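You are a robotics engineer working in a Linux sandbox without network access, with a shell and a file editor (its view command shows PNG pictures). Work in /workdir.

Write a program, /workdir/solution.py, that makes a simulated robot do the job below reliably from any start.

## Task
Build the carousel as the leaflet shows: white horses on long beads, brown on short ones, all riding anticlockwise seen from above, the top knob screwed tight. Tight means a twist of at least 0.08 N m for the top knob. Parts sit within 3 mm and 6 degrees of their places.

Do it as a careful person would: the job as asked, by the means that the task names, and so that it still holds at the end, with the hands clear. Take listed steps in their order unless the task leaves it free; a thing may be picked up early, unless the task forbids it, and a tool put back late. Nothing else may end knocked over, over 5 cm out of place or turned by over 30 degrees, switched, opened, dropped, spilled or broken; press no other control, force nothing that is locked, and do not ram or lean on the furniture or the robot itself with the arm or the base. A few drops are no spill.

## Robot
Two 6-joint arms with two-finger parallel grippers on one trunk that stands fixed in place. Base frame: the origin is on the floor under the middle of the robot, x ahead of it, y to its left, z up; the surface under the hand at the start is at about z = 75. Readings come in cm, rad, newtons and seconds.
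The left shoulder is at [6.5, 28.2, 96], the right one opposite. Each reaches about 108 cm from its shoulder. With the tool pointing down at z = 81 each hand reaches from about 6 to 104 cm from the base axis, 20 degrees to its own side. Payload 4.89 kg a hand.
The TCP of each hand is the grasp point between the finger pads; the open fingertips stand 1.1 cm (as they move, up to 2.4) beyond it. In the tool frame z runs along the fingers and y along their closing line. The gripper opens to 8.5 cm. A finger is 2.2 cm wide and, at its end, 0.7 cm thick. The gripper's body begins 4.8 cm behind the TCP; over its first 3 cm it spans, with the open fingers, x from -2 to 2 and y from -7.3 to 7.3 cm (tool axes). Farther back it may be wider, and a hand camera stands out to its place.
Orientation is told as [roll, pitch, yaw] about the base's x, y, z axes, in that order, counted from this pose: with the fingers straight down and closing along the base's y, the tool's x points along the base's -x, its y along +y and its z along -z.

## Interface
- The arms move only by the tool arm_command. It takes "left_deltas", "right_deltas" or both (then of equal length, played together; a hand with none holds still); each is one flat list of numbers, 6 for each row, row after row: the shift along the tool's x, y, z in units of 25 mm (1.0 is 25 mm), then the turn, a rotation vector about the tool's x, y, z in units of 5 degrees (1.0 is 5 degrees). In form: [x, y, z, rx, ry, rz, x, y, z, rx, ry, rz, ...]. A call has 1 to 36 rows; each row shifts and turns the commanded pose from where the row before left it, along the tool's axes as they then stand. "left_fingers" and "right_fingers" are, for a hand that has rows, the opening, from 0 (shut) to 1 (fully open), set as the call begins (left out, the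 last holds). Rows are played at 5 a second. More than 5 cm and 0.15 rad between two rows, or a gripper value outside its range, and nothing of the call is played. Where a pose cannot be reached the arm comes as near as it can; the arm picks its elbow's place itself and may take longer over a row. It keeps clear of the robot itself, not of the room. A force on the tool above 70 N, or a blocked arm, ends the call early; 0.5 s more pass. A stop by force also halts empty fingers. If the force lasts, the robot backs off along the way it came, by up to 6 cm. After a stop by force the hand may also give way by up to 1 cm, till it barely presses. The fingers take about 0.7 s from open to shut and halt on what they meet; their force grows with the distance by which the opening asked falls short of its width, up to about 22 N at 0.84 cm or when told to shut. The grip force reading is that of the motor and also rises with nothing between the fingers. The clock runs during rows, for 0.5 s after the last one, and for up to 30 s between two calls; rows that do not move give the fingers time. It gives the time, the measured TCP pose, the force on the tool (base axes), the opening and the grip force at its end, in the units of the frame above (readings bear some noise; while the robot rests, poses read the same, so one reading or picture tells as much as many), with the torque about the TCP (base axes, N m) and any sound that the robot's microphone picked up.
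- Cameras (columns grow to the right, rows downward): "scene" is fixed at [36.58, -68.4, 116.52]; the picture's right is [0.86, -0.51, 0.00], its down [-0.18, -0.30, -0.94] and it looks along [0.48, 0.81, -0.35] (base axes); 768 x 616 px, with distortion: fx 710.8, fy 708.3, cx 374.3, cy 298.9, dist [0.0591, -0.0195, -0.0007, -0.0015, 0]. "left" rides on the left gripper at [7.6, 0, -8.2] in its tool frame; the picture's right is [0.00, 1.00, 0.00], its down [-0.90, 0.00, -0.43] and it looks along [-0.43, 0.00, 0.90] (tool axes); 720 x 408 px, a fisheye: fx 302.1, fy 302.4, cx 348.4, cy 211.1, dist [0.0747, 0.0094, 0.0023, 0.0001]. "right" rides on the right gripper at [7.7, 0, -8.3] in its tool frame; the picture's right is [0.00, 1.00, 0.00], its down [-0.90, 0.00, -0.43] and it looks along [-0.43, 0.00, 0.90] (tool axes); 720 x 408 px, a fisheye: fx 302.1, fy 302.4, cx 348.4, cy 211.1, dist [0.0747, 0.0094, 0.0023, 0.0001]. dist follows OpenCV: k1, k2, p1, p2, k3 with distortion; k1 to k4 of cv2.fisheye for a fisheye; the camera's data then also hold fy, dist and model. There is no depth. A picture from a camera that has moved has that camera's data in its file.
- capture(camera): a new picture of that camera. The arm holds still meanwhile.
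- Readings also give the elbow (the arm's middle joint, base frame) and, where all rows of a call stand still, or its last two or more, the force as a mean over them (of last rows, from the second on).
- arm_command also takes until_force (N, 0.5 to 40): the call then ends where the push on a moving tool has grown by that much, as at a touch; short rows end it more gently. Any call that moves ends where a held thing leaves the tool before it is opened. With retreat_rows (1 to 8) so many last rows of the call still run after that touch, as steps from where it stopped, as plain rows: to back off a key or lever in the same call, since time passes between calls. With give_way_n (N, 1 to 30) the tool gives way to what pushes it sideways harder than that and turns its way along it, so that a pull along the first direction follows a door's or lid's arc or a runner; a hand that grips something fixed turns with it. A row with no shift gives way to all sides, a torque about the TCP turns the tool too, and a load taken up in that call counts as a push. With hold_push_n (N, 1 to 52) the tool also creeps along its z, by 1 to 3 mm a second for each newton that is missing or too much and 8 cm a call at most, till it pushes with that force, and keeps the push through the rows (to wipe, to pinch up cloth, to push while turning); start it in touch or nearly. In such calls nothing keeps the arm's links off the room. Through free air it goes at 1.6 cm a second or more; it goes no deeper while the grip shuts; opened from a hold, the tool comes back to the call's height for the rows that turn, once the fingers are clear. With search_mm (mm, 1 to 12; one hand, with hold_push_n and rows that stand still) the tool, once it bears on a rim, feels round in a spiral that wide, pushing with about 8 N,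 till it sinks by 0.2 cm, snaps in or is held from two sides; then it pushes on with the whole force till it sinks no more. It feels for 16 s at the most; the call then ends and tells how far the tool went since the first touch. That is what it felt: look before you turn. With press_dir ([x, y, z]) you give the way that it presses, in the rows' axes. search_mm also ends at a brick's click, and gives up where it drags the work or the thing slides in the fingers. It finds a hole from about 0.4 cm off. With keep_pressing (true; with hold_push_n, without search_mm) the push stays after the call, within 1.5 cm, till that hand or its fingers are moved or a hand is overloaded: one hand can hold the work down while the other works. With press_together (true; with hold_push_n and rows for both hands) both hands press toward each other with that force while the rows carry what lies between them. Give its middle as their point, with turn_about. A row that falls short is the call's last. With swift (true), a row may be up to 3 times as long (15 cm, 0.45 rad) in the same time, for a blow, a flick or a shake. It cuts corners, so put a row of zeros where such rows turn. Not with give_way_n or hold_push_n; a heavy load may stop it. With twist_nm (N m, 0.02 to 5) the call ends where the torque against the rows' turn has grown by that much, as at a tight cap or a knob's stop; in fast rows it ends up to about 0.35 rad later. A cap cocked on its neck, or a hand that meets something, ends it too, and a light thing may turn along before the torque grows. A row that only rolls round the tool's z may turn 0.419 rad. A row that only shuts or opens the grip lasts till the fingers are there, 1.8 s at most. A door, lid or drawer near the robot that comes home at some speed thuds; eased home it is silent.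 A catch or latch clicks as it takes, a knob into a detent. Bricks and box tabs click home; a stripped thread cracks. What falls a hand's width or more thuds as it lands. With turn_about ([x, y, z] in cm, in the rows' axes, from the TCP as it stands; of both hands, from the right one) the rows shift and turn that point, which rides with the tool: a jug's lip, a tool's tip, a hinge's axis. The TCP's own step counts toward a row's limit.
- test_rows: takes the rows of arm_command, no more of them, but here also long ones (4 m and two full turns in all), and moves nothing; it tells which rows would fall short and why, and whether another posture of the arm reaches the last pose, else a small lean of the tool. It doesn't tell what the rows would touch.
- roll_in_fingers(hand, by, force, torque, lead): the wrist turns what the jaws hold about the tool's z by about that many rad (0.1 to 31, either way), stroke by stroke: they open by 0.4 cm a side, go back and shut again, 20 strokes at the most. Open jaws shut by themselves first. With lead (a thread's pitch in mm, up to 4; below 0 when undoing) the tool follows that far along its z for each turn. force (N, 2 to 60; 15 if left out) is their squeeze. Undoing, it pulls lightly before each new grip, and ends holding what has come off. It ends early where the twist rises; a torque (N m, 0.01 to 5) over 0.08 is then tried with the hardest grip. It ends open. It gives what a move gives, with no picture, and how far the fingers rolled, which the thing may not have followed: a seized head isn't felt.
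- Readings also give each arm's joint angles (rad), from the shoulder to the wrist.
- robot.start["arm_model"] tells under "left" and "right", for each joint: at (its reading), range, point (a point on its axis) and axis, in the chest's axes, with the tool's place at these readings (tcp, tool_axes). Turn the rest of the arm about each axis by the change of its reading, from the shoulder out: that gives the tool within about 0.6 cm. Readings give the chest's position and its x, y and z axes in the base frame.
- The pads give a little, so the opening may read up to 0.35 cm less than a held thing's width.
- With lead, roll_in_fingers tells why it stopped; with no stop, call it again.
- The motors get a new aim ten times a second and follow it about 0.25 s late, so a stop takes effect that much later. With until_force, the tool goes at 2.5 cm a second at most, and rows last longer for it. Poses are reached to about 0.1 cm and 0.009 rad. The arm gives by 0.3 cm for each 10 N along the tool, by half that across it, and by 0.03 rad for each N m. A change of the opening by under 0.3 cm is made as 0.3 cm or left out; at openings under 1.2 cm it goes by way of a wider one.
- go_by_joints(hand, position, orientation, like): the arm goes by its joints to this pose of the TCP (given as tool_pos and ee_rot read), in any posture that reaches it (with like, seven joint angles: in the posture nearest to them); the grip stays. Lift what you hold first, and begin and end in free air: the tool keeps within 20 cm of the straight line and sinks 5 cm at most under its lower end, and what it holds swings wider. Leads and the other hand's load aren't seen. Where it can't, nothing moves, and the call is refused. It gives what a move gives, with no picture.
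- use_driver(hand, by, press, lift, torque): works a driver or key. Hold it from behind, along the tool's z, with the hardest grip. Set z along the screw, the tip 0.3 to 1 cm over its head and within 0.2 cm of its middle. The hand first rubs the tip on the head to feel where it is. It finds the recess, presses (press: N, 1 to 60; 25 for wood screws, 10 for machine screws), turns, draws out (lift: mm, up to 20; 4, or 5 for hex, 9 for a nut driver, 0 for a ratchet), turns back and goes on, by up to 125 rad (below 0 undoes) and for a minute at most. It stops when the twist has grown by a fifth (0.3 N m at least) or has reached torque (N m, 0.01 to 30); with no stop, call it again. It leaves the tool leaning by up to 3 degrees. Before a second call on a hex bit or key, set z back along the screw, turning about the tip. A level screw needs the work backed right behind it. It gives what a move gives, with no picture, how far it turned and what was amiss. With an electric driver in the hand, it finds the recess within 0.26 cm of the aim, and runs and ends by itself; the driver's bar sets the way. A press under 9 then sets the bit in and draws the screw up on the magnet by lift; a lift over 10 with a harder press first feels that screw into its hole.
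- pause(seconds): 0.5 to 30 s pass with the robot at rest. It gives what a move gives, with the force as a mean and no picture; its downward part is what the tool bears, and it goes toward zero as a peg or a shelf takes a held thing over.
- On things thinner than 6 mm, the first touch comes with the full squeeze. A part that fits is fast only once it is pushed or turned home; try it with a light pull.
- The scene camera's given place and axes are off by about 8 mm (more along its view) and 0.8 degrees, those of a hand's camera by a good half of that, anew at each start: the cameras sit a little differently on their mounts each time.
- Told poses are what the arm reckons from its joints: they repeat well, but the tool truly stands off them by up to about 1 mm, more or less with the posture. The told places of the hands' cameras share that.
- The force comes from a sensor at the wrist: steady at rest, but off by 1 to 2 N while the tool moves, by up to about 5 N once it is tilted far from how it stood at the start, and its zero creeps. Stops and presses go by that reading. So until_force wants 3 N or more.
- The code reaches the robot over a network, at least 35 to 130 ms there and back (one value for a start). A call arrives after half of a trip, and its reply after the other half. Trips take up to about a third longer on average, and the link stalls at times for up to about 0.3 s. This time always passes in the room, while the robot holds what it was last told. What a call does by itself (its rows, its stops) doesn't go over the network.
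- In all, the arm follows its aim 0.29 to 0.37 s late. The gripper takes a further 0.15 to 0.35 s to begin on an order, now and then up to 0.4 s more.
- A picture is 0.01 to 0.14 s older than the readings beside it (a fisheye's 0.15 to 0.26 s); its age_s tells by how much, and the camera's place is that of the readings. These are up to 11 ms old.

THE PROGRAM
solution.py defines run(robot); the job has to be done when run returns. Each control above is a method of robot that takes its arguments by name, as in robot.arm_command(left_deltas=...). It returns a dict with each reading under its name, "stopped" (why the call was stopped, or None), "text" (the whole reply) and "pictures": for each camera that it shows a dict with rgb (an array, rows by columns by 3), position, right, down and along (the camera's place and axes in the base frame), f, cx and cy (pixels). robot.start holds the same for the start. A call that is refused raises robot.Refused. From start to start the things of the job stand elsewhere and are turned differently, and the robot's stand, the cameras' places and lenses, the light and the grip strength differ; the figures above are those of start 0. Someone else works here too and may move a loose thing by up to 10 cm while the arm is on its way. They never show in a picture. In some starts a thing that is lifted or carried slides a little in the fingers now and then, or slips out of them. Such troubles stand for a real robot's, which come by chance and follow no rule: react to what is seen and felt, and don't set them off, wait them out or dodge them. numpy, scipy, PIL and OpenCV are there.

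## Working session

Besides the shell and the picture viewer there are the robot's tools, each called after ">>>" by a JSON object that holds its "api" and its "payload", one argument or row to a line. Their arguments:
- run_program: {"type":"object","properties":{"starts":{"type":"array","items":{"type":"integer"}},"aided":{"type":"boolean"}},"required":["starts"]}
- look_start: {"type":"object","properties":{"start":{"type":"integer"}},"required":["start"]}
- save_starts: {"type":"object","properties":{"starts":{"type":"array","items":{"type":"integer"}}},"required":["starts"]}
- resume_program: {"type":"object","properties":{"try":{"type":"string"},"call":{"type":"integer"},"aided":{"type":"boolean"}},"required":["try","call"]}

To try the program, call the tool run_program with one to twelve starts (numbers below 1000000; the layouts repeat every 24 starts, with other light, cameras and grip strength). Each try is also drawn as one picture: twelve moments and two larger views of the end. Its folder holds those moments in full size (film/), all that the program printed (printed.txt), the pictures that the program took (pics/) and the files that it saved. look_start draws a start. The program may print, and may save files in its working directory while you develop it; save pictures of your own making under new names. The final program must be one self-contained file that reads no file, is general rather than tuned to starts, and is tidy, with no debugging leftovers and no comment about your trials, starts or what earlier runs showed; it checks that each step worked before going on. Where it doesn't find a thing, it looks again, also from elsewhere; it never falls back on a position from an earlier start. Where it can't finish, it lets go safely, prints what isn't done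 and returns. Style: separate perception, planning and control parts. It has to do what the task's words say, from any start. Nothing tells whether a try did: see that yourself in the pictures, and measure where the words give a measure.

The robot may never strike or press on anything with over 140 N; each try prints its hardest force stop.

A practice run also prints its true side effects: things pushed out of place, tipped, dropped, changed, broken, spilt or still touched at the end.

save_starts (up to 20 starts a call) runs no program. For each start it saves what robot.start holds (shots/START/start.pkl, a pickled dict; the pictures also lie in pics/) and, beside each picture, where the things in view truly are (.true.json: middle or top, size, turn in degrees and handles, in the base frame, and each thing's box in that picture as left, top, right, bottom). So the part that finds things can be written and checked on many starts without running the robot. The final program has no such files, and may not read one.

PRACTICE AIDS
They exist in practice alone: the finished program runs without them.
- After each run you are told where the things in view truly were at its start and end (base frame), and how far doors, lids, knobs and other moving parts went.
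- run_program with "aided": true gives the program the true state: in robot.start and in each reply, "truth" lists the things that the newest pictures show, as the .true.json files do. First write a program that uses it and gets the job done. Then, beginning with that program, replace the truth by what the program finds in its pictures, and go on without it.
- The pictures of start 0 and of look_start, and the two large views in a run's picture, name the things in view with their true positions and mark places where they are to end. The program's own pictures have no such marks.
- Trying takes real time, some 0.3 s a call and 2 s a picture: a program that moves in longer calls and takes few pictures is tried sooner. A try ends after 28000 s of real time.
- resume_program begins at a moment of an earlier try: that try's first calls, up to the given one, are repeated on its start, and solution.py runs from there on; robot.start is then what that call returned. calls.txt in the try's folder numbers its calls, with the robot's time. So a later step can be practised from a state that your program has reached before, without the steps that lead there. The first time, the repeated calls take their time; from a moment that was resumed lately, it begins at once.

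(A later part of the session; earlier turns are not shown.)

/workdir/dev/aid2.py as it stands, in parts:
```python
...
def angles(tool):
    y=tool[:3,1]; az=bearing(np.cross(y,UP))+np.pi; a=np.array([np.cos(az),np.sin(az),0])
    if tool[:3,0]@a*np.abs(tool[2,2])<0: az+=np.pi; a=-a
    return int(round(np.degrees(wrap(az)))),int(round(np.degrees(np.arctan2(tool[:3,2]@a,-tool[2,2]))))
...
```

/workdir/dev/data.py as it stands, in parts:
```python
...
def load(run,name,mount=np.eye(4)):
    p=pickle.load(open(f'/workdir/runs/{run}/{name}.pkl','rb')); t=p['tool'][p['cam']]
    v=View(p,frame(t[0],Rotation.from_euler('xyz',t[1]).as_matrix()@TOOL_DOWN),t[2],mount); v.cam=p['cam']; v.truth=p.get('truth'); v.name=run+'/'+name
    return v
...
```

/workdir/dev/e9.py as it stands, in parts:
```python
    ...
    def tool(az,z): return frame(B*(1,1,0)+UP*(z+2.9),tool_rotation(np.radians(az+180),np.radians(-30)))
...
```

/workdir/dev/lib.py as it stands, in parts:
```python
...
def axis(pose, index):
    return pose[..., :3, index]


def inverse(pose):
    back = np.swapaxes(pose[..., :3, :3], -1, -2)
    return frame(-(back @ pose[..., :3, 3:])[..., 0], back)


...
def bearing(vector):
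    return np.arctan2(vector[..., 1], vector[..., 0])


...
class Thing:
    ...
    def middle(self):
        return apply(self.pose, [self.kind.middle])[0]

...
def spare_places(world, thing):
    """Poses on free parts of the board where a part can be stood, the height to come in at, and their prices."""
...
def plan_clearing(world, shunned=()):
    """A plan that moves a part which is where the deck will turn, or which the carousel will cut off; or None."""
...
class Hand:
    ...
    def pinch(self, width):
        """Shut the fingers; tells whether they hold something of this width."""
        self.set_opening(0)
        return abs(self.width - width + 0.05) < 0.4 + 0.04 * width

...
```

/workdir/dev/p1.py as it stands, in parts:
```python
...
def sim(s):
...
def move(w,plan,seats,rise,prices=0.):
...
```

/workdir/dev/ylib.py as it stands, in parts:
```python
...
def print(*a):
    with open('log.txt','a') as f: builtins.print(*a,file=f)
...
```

View /workdir/v/a.png

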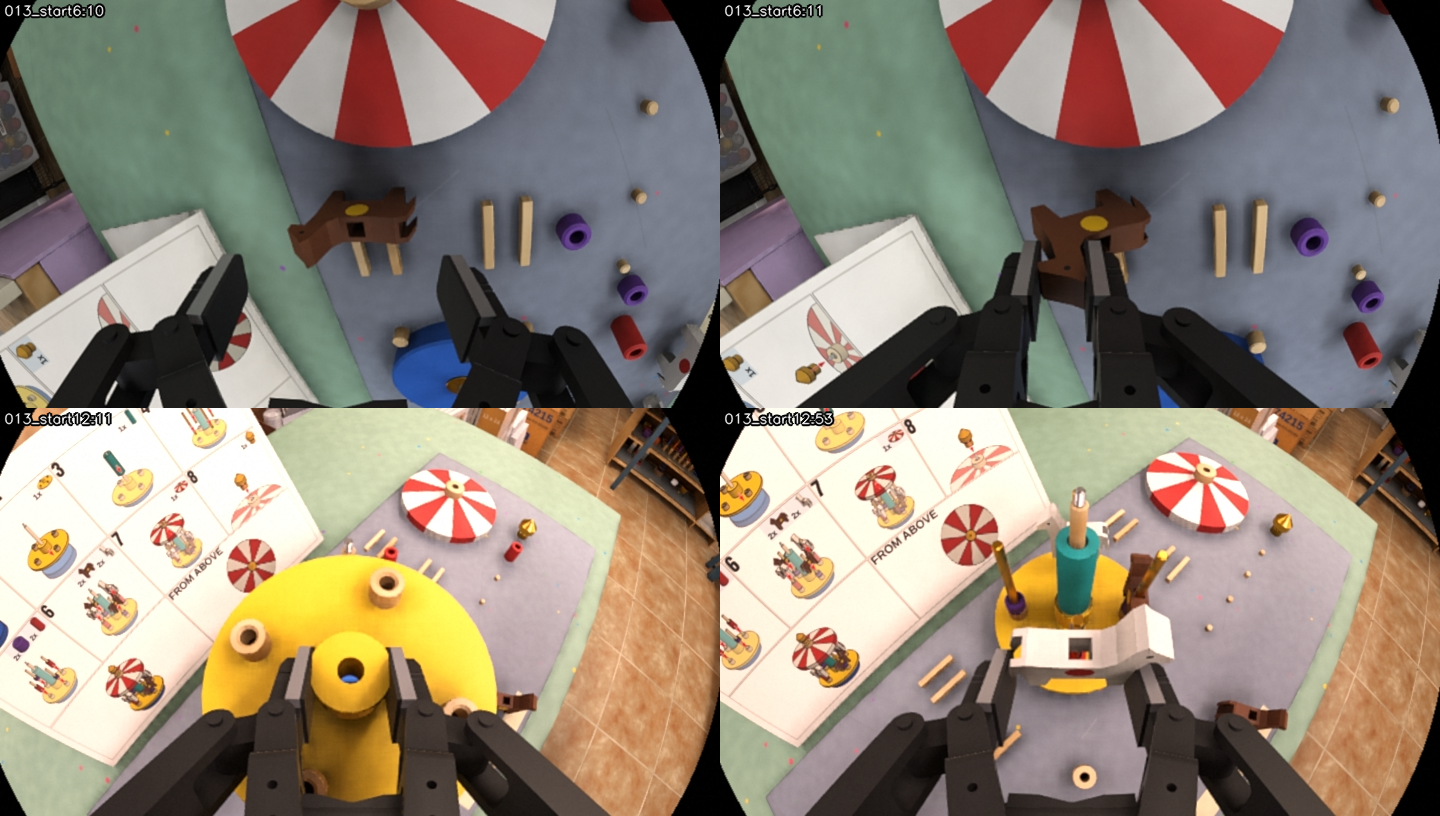

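```bash
cd /workdir && cat dev/p1.py; cat dev/p3.py; cat tr.py
```

```text
from data import *
def sim(s):
    w=true_world(truth(s)); H=w.of(WHITE_HORSE)
    pics=pickle.load(open(f'/workdir/shots/{s}/start.pkl','rb'))['pictures']
    sc=[]
    for t in H:
        p=pics['scene']; L=(apply(t.pose,[(1.7,0,3.2),(-1.6,0,2.8),(1,0,2.5)])-p['position'])@np.array([p['right'],p['down'],p['along']]).T
        u=(L[:,:2]/L[:,2:]*p['f']+(p['cx'],p['cy'])).astype(int); u=np.clip(u,0,(767,615)); sc.append(np.median(p['rgb'][u[:,1],u[:,0],2]))
    for i in np.argsort(sc)[:2]: H[i].kind=BROWN_HORSE
    for t in w.things:
        if t.loose and t.kind in(LONG_BEAD,SHORT_BEAD) and not t.upright:
            t.pose=turned(t.pose,t.middle,about(UP,np.pi/2)); t.pose=shifted(t.pose,UP*(w.ground(t.middle[None])[0]+.9-t.middle[2]))
    w.of(LEAFLET,False)[0].pose=frame((w.centre[0]+15.8,0,75.9))
    return w
def move(w,plan,seats,rise,prices=0.):
    g=plan.grasp; th=plan.thing; th.pose=plan.pose; ih=inverse(g.tool)@th.pose
    a=PARK[g.side]; r1=find_route(w,g.side,a,shifted(g.tool,g.way),gripper_balls(g.opening))
    D=find_drops(w,g.side,th,ih,g.pinch.width,seats,rise,prices)
    if not D: return 'NODROP 99'
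    d,c=best_drop(g.side,g.tool,D)
    balls=np.vstack([gripper_balls(g.pinch.width),load_balls(th.kind,ih)]); hov=shifted(d.tool,UP*rise)
    if np.ndim(prices)==0:
        so=[p for p in standoffs(hov,th.kind) if clearances(w,g.side,p[None],balls,[th]).min()>.15]
    else: so=[hov]
    r2=find_route(w,g.side,shifted(g.tool,UP*2.6),so[0],balls,[th]) if so else None
    th.pose=d.part
    r3=find_route(w,g.side,shifted(d.tool,d.way),a,gripper_balls(d.opening))
    return ('' if so else 'NOSTANDOFF ')+''.join('NOROUTE%d '%i for i,r in enumerate((r1,r2,r3)) if r is None)+'%s%s>%s %.1f %.1f'%(g.side[0],angles(g.tool),angles(d.tool),g.cost,g.cost+c)
PARK={s:frame((52,40*g,108),tool_rotation(-0.5*g,0.5)) for s,g in SIDES.items()}
def put(w,kind,socket,out):
    for k in range(9):
        plan=plan_mating(w,kind,socket)
        if plan and not plan.turn: break
        if plan:
            left=plan.turn
            while abs(left)>.05:
                r=plan_drag(w,left)
                if r is None: out.append('NODRAG'); return False
                out.append('drag%s %d'%(r.grasp.side[0]+str(r.follow),np.degrees(r.angle))); w.move_carousel(turn=r.angle); left-=r.angle
            continue
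        plan=min(filter(None,[plan_staging(w,t) for t in w.of(kind)]),key=lambda p:p.cost,default=None) if kind not in(POLE,DECK,CANOPY) and k<4 else None; tag='STAGE'
        if plan is None:
            for n in neighbours(w,w.of(kind)):
                plan=plan_staging(w,n); tag='CLEAR'
                if plan: break
        if plan is None: out.append('FAIL '+kind.name+str([t.middle for t in w.of(kind)])); return False
        out.append(f'{tag} {plan.thing.kind.name} '+move(w,plan,*spare_places(w,plan.thing)))
    else: out.append('LOOP '+kind.name); return False
    out.append(kind.name[:2]+kind.name.split()[-1][0]+' '+move(w,plan,*seats_for(w,kind,socket))); w.mount(plan.thing,socket); return True
def build(s):
    w=sim(s); out=[]; t0=time.time()
    def clear():
        for i in range(6):
            plan=plan_clearing(w)
            if not plan: break
            t=plan.thing; out.append(f'EARLY {t.kind.name} {t.middle[:2]} w{plan.grasp.pinch.width:.1f} '+move(w,plan,*spare_places(w,t)))
    clear(); ok=put(w,DECK,None,out); clear(); ok=ok and put(w,COLUMN,None,out)
    for level in range(3):
        for i in range(4):
            if not ok: break
            k=min((k for k in range(4) if len(w.stacks[k])==level),key=lambda k:abs(turn_to_front(w,k,np.pi)))
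            ok=put(w,STACKS[k][level],k,out)
    ok=ok and put(w,CANOPY,None,out) and put(w,KNOB,None,out)
    st=plan_strokes(w,96.7)
    print('==',s,'OK' if ok else 'BAD','%.0fs'%(time.time()-t0),st[0],np.degrees(st[1:]),' | '.join(o for o in out if len(sys.argv)>2 or any(c.isupper() for c in o) or (o[0]!='d' or o[1]=='e') and float(o.split()[-1])>5.5),'drags',sum(o.startswith('drag') for o in out),flush=True)
if __name__=='__main__':
  for s in map(int,sys.argv[1].split(',')): build(s)
from p1 import *
for s in map(int,sys.argv[1].split(',')):
  w=sim(s)
  for t in w.things:
    if t.loose and t.kind not in(POLE,DECK,CANOPY) and t.middle[0]>w.centre[0]+3:
        a=ease_of_taking(w,t); o=Thing(OUTLINE,w.base.pose,False); w.things.append(o); b=ease_of_taking(w,t); w.things.remove(o)
        if b<3: continue
        print(s,t.kind.name,t.middle-w.centre,w.centre[:2],t.t['yaw'],t.t['tilt'],'%.1f %.1f'%(a,b))
        if a<9: continue
        rows=[]
        for p in t.kind.pinches:
            T=pinch_poses(w,t,p)
            for side in SIDES:
                sl=np.minimum(joints_for(side,T)[1],joints_for(side,shifted(T,3.6*UP))[1]); R=clearances(w,side,T,gripper_balls(p.width+.8))
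                for T1,s1,r in zip(T,sl,R):
                    if s1>0: rows.append((r.min(),side[0],p.closing,angles(T1),int(tilt_in(inverse(t.pose)@T1)),(['ground']+[x.kind.name for x in w.things])[r.argmin()]))
        for r in sorted(rows,key=lambda r:-r[0])[:5]: print('     %.2f'%r[0],*r[1:])
import json,sys,pickle
def truth(i):
    out=[]
    for c in ['scene','right','left']:
        for t in json.load(open(f'/workdir/shots/{i}/pics/000_{c}.true.json'))['things']:
            if not any(o['name']==t['name'] and o['centre']==t['centre'] for o in out): out.append(t)
    return sorted(out,key=lambda t:t['name'])
if __name__=='__main__':
  for i in range(24):
    d=pickle.load(open(f'/workdir/shots/{i}/start.pkl','rb'))
    T=truth(i)
    print('==',i,len(T),d['left_tool_pos'],d['right_tool_pos'],d['chest position'],d['pictures']['scene']['position'])
    s=''
    for t in T:
        n=t['name'].split()
        n=n[1][:4] if n[1]!='bead' else n[0][0]+'b'
        s+=f" {n}({t['centre'][0]},{t['centre'][1]},{t['centre'][2]}"+(f",y{t['yaw']:.0f}" if n in('hors','cano') or t['tilt'] else '')+(f",T{t['tilt']}" if t['tilt'] else '')+')'
        ex=set(t)-{'name','centre','size','yaw','tilt','foot_top_z','box'}
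        if ex: s+=str({k:t[k] for k in ex})
    print(s)
```

```bash
cd /workdir/dev && cat > p5.py <<'EOF'
from p1 import *
for s in map(int,sys.argv[1].split(',')):
    w=sim(s)
    for i in range(6):
        plan=plan_clearing(w)
        if not plan: break
        t=plan.thing; g=plan.grasp; L=inverse(plan.pose)@g.tool
        print(s,t.kind.name,t.middle.round(1),'yaw %d'%np.degrees(bearing(axis(t.pose,0))),'up' if t.upright else 'LYING',g.side,angles(g.tool),'plain' if g.pinch in t.kind.pinches else 'SEARCH','w %.1f open %.1f cost %.1f'%(g.pinch.width,g.opening,g.cost),'line',axis(L,1).round(2),'along',axis(L,2).round(2),'centre',np.round(g.pinch.centre,1),'roll %d'%np.degrees(np.arcsin(g.tool[2,1])),flush=True)
        move(w,plan,*spare_places(w,t))
EOF
(OMP_NUM_THREADS=1 python p5.py 0,1,2,3,4,5,6,7,8,9,10,11 > /tmp/a1 &  OMP_NUM_THREADS=1 python p5.py 12,13,14,15,16,17,18,19,20,21,22,23 > /tmp/a2; wait); cat /tmp/a1 /tmp/a2
```

```text
0 long bead [98.8 11.5 76.5] yaw 108 up left (-180, -30) plain w 1.8 open 3.3 cost 0.7 line [ 0.95 -0.31  0.  ] along [-0.15 -0.48 -0.87] centre [0.  0.  1.8] roll 0
1 brown horse [91.8 11.5 78.7] yaw -109 up left (-19, 45) plain w 5.1 open 6.6 cost 2.2 line [ 1. -0. -0.] along [ 0.    0.71 -0.71] centre [-0.4  0.   1.1] roll 0
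2 white horse [101.3 -12.8  77.8] yaw 78 up right (29, 46) SEARCH w 2.3 open 3.5 cost 1.4 line [-0.73 -0.65  0.21] along [ 0.36 -0.63 -0.69] centre [2.2 0.  4.2] roll 11
2 brown horse [101.3   5.8  77.8] yaw -97 up left (175, -32) SEARCH w 6.7 open 8.0 cost 2.2 line [-0.94 -0.04 -0.34] along [ 0.27  0.52 -0.81] centre [0.2 0.4 2.9] roll -20
4 brown horse [ 96.8 -10.1  77.8] yaw 118 up right (72, 29) SEARCH w 2.2 open 3.5 cost 1.5 line [-0.7  -0.68  0.21] along [ 0.2  -0.47 -0.86] centre [ 2.4 -0.   4.4] roll 12
5 white horse [101.6  12.   77.8] yaw 95 up left (144, -34) SEARCH w 2.3 open 3.5 cost 1.7 line [ 0.74 -0.64 -0.19] along [-0.48 -0.31 -0.82] centre [ 2.3 -0.   4.3] roll -11
7 white horse [98.5  7.  75.7] yaw -118 LYING left (2, 33) SEARCH w 2.0 open 3.0 cost 2.8 line [ 0.86 -0.04 -0.5 ] along [-0.3  -0.84 -0.45] centre [2.4 0.5 4.5] roll -2
7 long bead [ 96.2 -12.8  76.5] yaw 97 up right (-180, -30) plain w 1.8 open 3.3 cost 0.6 line [ 0.99 -0.12  0.  ] along [-0.06 -0.5  -0.87] centre [0.  0.  1.8] roll 0
7 short bead [ 97.1 -17.2  75.9] yaw -174 LYING right (-174, -38) plain w 1.8 open 3.3 cost 0.9 line [-0. -1. -0.] along [ 0.79  0.   -0.62] centre [0.  0.  0.9] roll 0
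8 white horse [103.5  -5.5  77.8] yaw 91 up right (45, 52) SEARCH w 2.2 open 3.5 cost 2.0 line [-0.72 -0.7   0.04] along [ 0.53 -0.58 -0.62] centre [ 2.4 -0.   4.3] roll 2
9 white horse [97.1 -4.2 77.8] yaw -150 up right (-150, -30) plain w 1.5 open 3.0 cost 0.7 line [ 0. -1.  0.] along [-0.5  -0.   -0.87] centre [0.  0.  2.4] roll 0
9 short bead [ 98.9 -12.9  75.7] yaw -168 up right (-180, -30) plain w 1.8 open 3.3 cost 1.0 line [-0.21 -0.98  0.  ] along [-0.49  0.1  -0.87] centre [0.  0.  0.9] roll 0
10 white horse [92.2 10.3 78.7] yaw 1 up left (5, 23) SEARCH w 1.6 open 3.0 cost 1.3 line [ 0.07 -1.    0.07] along [ 0.4  -0.03 -0.92] centre [ 2.7 -0.   4.3] roll 3
13 white horse [103.3  -5.7  77.8] yaw -49 up right (2, 49) SEARCH w 2.3 open 3.5 cost 1.7 line [ 0.75 -0.6  -0.27] along [ 0.32  0.69 -0.65] centre [ 2.3 -0.   4.3] roll -15
13 short bead [101.    7.8  75.7] yaw -144 up left (171, -30) SEARCH w 1.9 open 3.0 cost 3.4 line [-0.71 -0.7  -0.07] along [-0.31  0.39 -0.87] centre [-0.  0.  1.] roll -3
14 long bead [101.8  -2.5  75.9] yaw -172 LYING right (-172, -38) plain w 1.8 open 3.3 cost 1.3 line [-0. -1. -0.] along [ 0.79  0.   -0.62] centre [0.  0.  1.8] roll 0
16 white horse [98.5 13.1 77.8] yaw 88 up left (-85, 34) SEARCH w 1.6 open 3.0 cost 2.0 line [-0.11  0.99 -0.12] along [-0.55 -0.16 -0.82] centre [2.7 0.  4.4] roll -6
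17 white horse [ 94.8 -15.6  78.2] yaw 3 up right (-177, -15) plain w 1.5 open 3.0 cost 0.4 line [-0.  1.  0.] along [ 0.26  0.   -0.97] centre [0.  0.  2.4] roll 0
17 brown horse [98.1 -1.3 77.8] yaw -73 up right (-129, -49) SEARCH w 2.2 open 3.5 cost 1.8 line [-0.81 -0.54  0.24] along [-0.55  0.53 -0.65] centre [ 2.4 -0.   4.4] roll 13
18 long bead [104.1  -2.7  76.5] yaw 180 up right (33, 43) SEARCH w 1.9 open 3.0 cost 2.6 line [-0.55  0.83 -0.05] along [-0.55 -0.4  -0.73] centre [0.  0.  2.3] roll -2
20 white horse [96.5  6.5 77.8] yaw 77 up left (-55, 37) SEARCH w 2.3 open 3.5 cost 1.7 line [-0.73  0.66  0.19] along [-0.51 -0.34 -0.79] centre [ 2.3 -0.   4.3] roll 11
20 brown horse [98.2 17.1 75.7] yaw -102 LYING left (-169, -35) SEARCH w 1.9 open 3.0 cost 2.5 line [-0.92 -0.    0.38] along [-0.22 -0.82 -0.53] centre [2.4 0.6 4.4] roll 0
21 brown horse [103.1   3.3  77.8] yaw 103 up left (155, -38) SEARCH w 2.3 open 3.5 cost 1.9 line [ 0.77 -0.59 -0.25] along [-0.52 -0.36 -0.77] centre [ 2.3 -0.   4.2] roll -14
22 white horse [103.4 -14.7  75.7] yaw -136 LYING right (-158, -36) SEARCH w 3.7 open 5.0 cost 3.3 line [-0.37  0.07  0.93] along [-0.57 -0.81 -0.17] centre [1.3 0.7 1.7] roll 3
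22 white horse [101.2  -4.4  77.8] yaw 99 up left (149, -40) SEARCH w 2.3 open 3.5 cost 2.3 line [ 0.75 -0.64 -0.2 ] along [-0.53 -0.39 -0.75] centre [ 2.3 -0.   4.3] roll -11
23 brown horse [ 97.4 -16.1  77.8] yaw 91 up right (180, -22) SEARCH w 6.7 open 8.0 cost 1.5 line [ 0.95 -0.02  0.32] along [ 0.29 -0.36 -0.89] centre [0.1 0.3 3. ] roll 18
23 long bead [94.9 -2.1 77.4] yaw -92 up right (-144, -30) plain w 1.8 open 3.3 cost 0.7 line [-0.79 -0.62  0.  ] along [-0.31  0.39 -0.87] centre [0.  0.  1.8] roll 0
```

```bash
cd /workdir/dev && cat > h1.py <<'EOF'
"""errors of mounted parts against the true deck, look by look"""
import pickle,glob,sys,numpy as np
def report(T):
    D=[t for t in T if 'deck' in t['name']]
    if not D or D[0]['centre'][2]<79 or D[0]['centre'][2]>80.5: return None
    c=np.array(D[0]['centre'][:2]); y=D[0]['yaw']-45; out=[]
    for k in range(4):
        a=np.radians(y+90*k); s=c+5.2*np.array([np.cos(a),np.sin(a)]); o=''
        for t in T:
            p=np.array(t['centre'][:2])
            if np.linalg.norm(p-s)<1 and t['centre'][2]<86:
                if 'pole' in t['name']: o+=' P%.0f/t%d'%(10*np.linalg.norm(p-s),t.get('tilt',0))
                if 'horse' in t['name']:
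                    h=np.radians(t['yaw']); o+=' H%+d/%.0f/t%d'%(round((t['yaw']-y-90*k-90+180)%360-180),10*np.linalg.norm(p-.14*np.array([np.cos(h),np.sin(h)])-s),t.get('tilt',0))
        out.append('%-20s'%o)
    return 'deck %5d |'%D[0]['yaw']+'|'.join(out)
if __name__=='__main__':
  for f in sorted(glob.glob(sys.argv[1]+'/looks/*.pkl')):
    d=pickle.load(open(f,'rb')); r=report(d['truth'])
    if r: print(f[-7:-4],d['state']['calls'],r)
EOF
python h1.py ../runs/013_start12 | tail -30; ls ../runs/013_start12 | head -30
```

```text
036 255 deck    89 | P0/t0              | P0/t0              | P1/t0              | P1/t0              
037 259 deck    89 | P0/t0              | P0/t0              | P1/t0              | P1/t0              
038 270 deck     0 | P0/t0              | P0/t0              | P1/t0              | P1/t0              
039 279 deck     0 | P0/t0              | P0/t0              | P1/t0              | P1/t0              
040 292 deck    -1 | P1/t0              | P0/t0              | P0/t0              | P2/t3              
041 296 deck    -1 | P1/t0              | P0/t0              | P0/t0              | P2/t3              
042 306 deck   -89 | P1/t0              | P1/t0              | P1/t0              | P1/t0              
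043 314 deck   -89 | P1/t0              | P1/t0              | P1/t0              | P1/t0              
044 322 deck   -89 | P3/t1              | P1/t0              | P1/t0              | P1/t0              
045 326 deck   -89 | P3/t1              | P1/t0              | P1/t0              | P1/t0              
046 334 deck   -89 | P2/t1              | P1/t0              | P1/t0              | P1/t0              
047 343 deck   -89 | P2/t1              | P1/t0              | P1/t0              | P3/t3 H+0/2/t0     
048 348 deck   -89 | P2/t1              | P1/t0              | P1/t0              | P3/t3 H+0/2/t0     
049 357 deck   -89 | P2/t1              | P1/t0              | P1/t0              | P3/t3 H+0/2/t0     
050 368 deck   -89 | P1/t2 H+2/2/t0     | P1/t0              | P1/t0              | P2/t3 H+0/1/t0     
051 372 deck   -89 | P1/t2 H+2/2/t0     | P1/t0              | P1/t0              | P2/t3 H+0/1/t0     
052 382 deck    -1 | P1/t1 H-2/1/t0     | P1/t0              | P1/t0              | P3/t4 H-3/2/t0     
053 390 deck    -1 | P1/t1 H-2/1/t0     | P1/t0              | P1/t0              | P3/t4 H-3/2/t0     
054 399 deck    -2 | P1/t1 H-1/1/t0     | P1/t0              | H+3/0/t0 P1/t0     | P2/t4 H-2/1/t0     
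055 402 deck    -2 | P1/t1 H-1/1/t0     | P1/t0              | H+3/0/t0 P1/t0     | P2/t4 H-2/1/t0     
056 412 deck    89 | P0/t1 H-3/1/t0     | P0/t0              | H-1/1/t0 P1/t1     | P2/t3 H-5/1/t0     
057 420 deck    89 | P0/t1 H-3/1/t0     | P0/t0              | H-1/1/t0 P1/t1     | P2/t3 H-5/1/t0     
058 431 deck    89 | P0/t1 H-3/1/t0     | H+1/1/t0 P1/t0     | H-1/1/t0 P1/t1     | P2/t3 H-5/1/t0     
059 436 deck    89 | P0/t1 H-3/1/t0     | H+1/1/t0 P1/t0     | H-1/1/t0 P1/t1     | P2/t3 H-5/1/t0     
060 444 deck    89 | P0/t1 H-3/1/t0     | H+1/1/t0 P0/t0     | H-1/1/t0 P1/t1     | P2/t3 H-5/1/t0     
061 455 deck    89 | P0/t1 H-3/1/t0     | H+1/1/t0 P0/t0     | H-1/1/t0 P1/t1     | P2/t3 H-5/1/t0     
062 459 deck    89 | P0/t1 H-3/1/t0     | H+1/1/t0 P0/t0     | H-1/1/t0 P1/t1     | P2/t3 H-5/1/t0     
063 467 deck    89 | P0/t1 H-3/1/t0     | H+1/1/t0 P0/t0     | H-1/1/t0 P1/t1     | P2/t3 H-5/1/t0     
064 477 deck    89 | P1/t1 H-3/1/t0     | H+1/1/t0 P1/t0     | H-1/1/t0 P1/t1     | P2/t3 H-5/1/t0     
065 480 deck    89 | P1/t1 H-3/1/t0     | H+1/1/t0 P1/t0     | H-1/1/t0 P1/t1     | P2/t3 H-5/1/t0     
calls.txt
film
film.png
log.txt
looks
pics
printed.txt
solution.py
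state_0034.pkl
state_0058.pkl
state_0081.pkl
state_0211.pkl
state_0322.pkl
state_0431.pkl
state_0455.pkl
state_0477.pkl
state_0612.pkl
```

```bash
cd /workdir && tail -48 runs/013_start12/log.txt | cut -c1-260; grep -o "| .*" runs/013_start12/log.txt | sort | uniq -c | head
```

```text
      .564 r t 1080.0 n 9 [ 84.92 -10.45  96.45] e [-0.03 -0.02  0.  ] F [ 1.6 -1.   3.4] -0.07 w 2.76 hold_push,press_dir,twist_nm  
      .565 r t 1082.5 n 9 [ 84.91 -10.46  96.45] e [-0.02 -0.03  0.  ] F [ 0.4 -1.3  2.5] 0.03 w 2.76 hold_push,press_dir,twist_nm  
   stroke height 96.55 press 2.7 [-0.04, -0.07, 0.03] False
      .566 r t 1083.8 n 1 [ 84.96 -10.4   96.41] e [ 0.05  0.06 -0.04] F [-0.8  0.4  0.3] 0.04 w 4.27 right_fin  
      .567 r t 1088.9 n 22 [ 85.   -10.44  96.55] e [0.05 0.01 0.  ] F [0.8 0.  0.6] 0.01 w 4.27   
      .568 r t 1091.0 n 1 [ 84.96 -10.42  96.55] e [0.01 0.03 0.  ] F [0.1 0.  0.4] 0.03 w 2.76 right_fin  
      .569 r t 1093.5 n 9 [ 84.97 -10.44  96.53] e [ 0.02  0.01 -0.02] F [ 1.8 -0.1  1.1] -0.04 w 2.76 hold_push,press_dir,twist_nm  
      .570 r t 1096.0 n 9 [ 84.92 -10.4   96.54] e [-0.05  0.06  0.01] F [ 1.5 -1.4  2.8] -0.07 w 2.76 hold_push,press_dir,twist_nm  
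      .571 r t 1098.5 n 9 [ 84.95 -10.45  96.52] e [-0.01 -0.05 -0.02] F [-0.8 -1.2  3.2] 0.02 w 2.76 hold_push,press_dir,twist_nm  
   stroke height 96.52 press 2.6 [-0.04, -0.07, 0.02] False
      .572 r t 1100.0 n 1 [ 84.96 -10.38  96.47] e [ 0.01  0.07 -0.05] F [-0.7  0.8  0.2] 0.01 w 4.3 right_fin  
      .573 r t 1105.0 n 22 [ 84.98 -10.37  96.46] e [ 0.03  0.08 -0.06] F [ 1.1 -0.2  0.3] 0.04 w 4.3   
      .574 r t 1107.0 n 1 [ 84.94 -10.37  96.47] e [-0.01  0.08 -0.05] F [0.1 0.2 0.4] 0.0 w 2.76 right_fin  
      .575 r t 1109.5 n 9 [ 84.96 -10.39  96.46] e [ 0.01  0.06 -0.06] F [ 2.  -0.5  1.2] -0.02 w 2.76 hold_push,press_dir,twist_nm  
      .576 r t 1111.9 n 9 [ 84.97 -10.38  96.46] e [-0.03  0.04  0.  ] F [ 0.8 -0.7  2.9] -0.1 w 2.76 hold_push,press_dir,twist_nm  
      .577 r t 1114.4 n 9 [ 85.01 -10.4   96.46] e [-0.    0.02  0.  ] F [-1.4  0.2  0.6] 0.04 w 2.76 hold_push,press_dir,twist_nm  
   stroke height 96.51 press 2.3 [-0.02, -0.1, 0.04] False
      .578 r t 1115.7 n 1 [ 85.02 -10.44  96.45] e [ 0.01 -0.04 -0.01] F [-0.6  0.4  0.1] 0.01 w 4.27 right_fin  
      .579 r t 1120.8 n 22 [ 84.9  -10.46  96.52] e [-0.05 -0.01  0.01] F [1.  0.  0.5] 0.02 w 4.27   
      .580 r t 1122.9 n 1 [ 84.9  -10.47  96.51] e [-0.05 -0.02  0.  ] F [ 0.9 -0.1  0.7] 0.0 w 2.76 right_fin  
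      .581 r t 1125.4 n 9 [ 84.88 -10.47  96.5 ] e [-0.07 -0.02 -0.01] F [-0.3  1.3  3.2] -0.02 w 2.76 hold_push,press_dir,twist_nm  
      .582 r t 1127.9 n 9 [ 84.88 -10.42  96.49] e [-0.01 -0.01 -0.01] F [0.2 0.1 2.7] -0.1 w 2.76 hold_push,press_dir,twist_nm  
      .583 r t 1130.4 n 9 [ 84.93 -10.38  96.5 ] e [ 0.01 -0.    0.01] F [-2.  -0.6  3.6] 0.03 w 2.76 hold_push,press_dir,twist_nm  
   stroke height 96.50 press 2.5 [-0.02, -0.1, 0.03] False
      .584 r t 1131.7 n 1 [ 84.94 -10.35  96.46] e [ 0.01  0.03 -0.04] F [-0.7  0.9  0.2] 0.0 w 4.3 right_fin  
      .585 r t 1136.7 n 22 [ 84.96 -10.43  96.47] e [ 0.01  0.02 -0.03] F [ 0.9 -0.1  0.7] 0.02 w 4.3   
      .586 r t 1138.7 n 1 [ 84.93 -10.42  96.46] e [-0.02  0.03 -0.04] F [-0.1 -0.3  0.5] 0.02 w 2.76 right_fin  
      .587 r t 1141.3 n 9 [ 84.91 -10.41  96.44] e [-0.04  0.04 -0.06] F [1.1 1.1 3.3] -0.03 w 2.76 hold_push,press_dir,twist_nm  
      .588 r t 1143.8 n 9 [ 84.91 -10.39  96.43] e [-0.04  0.01 -0.01] F [-0.5  0.2  2.8] -0.09 w 2.76 hold_push,press_dir,twist_nm  
      .589 r t 1146.3 n 9 [ 84.95 -10.37  96.43] e [-0.02  0.01  0.  ] F [-1.7  0.1  3.3] 0.01 w 2.76 hold_push,press_dir,twist_nm  
   stroke height 96.47 press 2.7 [-0.03, -0.09, 0.01] False
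      .590 r t 1147.6 n 1 [ 84.98 -10.39  96.33] e [ 0.03 -0.02 -0.1 ] F [-0.7  0.7  0.4] 0.01 w 4.27 right_fin  
      .591 r t 1152.7 n 22 [ 84.9  -10.47  96.41] e [-0.05 -0.02 -0.06] F [1.1 0.1 0.1] 0.03 w 4.27   
      .592 r t 1154.8 n 1 [ 84.91 -10.48  96.4 ] e [-0.04 -0.03 -0.07] F [ 1.7 -0.3  0.6] 0.04 w 2.76 right_fin  
      .593 r t 1157.3 n 9 [ 84.93 -10.43  96.39] e [-0.02  0.02 -0.08] F [0.6 0.7 2.7] 0.08 w 2.76 hold_push,press_dir,twist_nm  
   stroke height 96.46 press 2.1 [-0.03, -0.09, 0.01] True
      .594 r t 1158.8 n 1 [ 84.95 -10.47  96.33] e [ 0.02 -0.04 -0.06] F [1.  0.8 0.4] -0.03 w 4.3 right_fin  
      .595 r t 1160.5 n 5 [ 84.92 -10.5   96.46] e [-0.03 -0.05  0.  ] F [0.3 1.4 0.4] -0.14 w 4.3   
      .596 r t 1162.0 n 1 [ 84.91 -10.47  96.46] e [-0.04 -0.02  0.  ] F [0.3 2.4 0.5] -0.1 w 2.76 right_fin  
      .597 r t 1163.8 n 6 [ 84.93 -10.55  96.45] e [-0.02 -0.1  -0.01] F [0.6 1.5 3.8] 0.16 w 2.76 hold_push,press_dir  
      .599 r t 1166.0 n 2 [ 84.92 -10.55  96.45] e [-0. -0. -0.] F [0.4 1.4 0.2] 0.04 w 2.76 hold_push,press_dir  
      .601 r t 1168.1 n 2 [ 84.89 -10.47  96.45] e [-0.02  0.08 -0.  ] F [0.  0.5 3.9] 0.15 w 2.76 hold_push,press_dir  
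      .603 r t 1170.2 n 2 [ 84.91 -10.47  96.45] e [ 0.02 -0.   -0.  ] F [0.3 0.  4.5] 0.19 w 2.76 hold_push,press_dir  
      .605 r t 1173.2 n 1 [ 84.91 -10.47  96.45] e [0. 0. 0.] F [0.5 1.4 0.4] -0.12 w 4.27 right_fin  
   TWIST [0.16 0.11 0.04 0.02 0.15 0.1  0.19 0.13] [-0.11 -0.1  -0.1  -0.11 -0.1  -0.08] 0.205
      .612 r t 1180.5 n 2 [ 84.95 -10.51 100.26] e [ 0.04 -0.04 -0.19] F [0.5 1.3 0.4] -0.13 w 4.27   
WORLD call 612 [ 84.95 -10.45  75.9 ] 
      .613 r t 1185.4 n 21 [ 52.89 -38.89 107.86] e [-0.11  0.11 -0.14] F [1.  0.7 0.2] -0.04 w 4.27   
```

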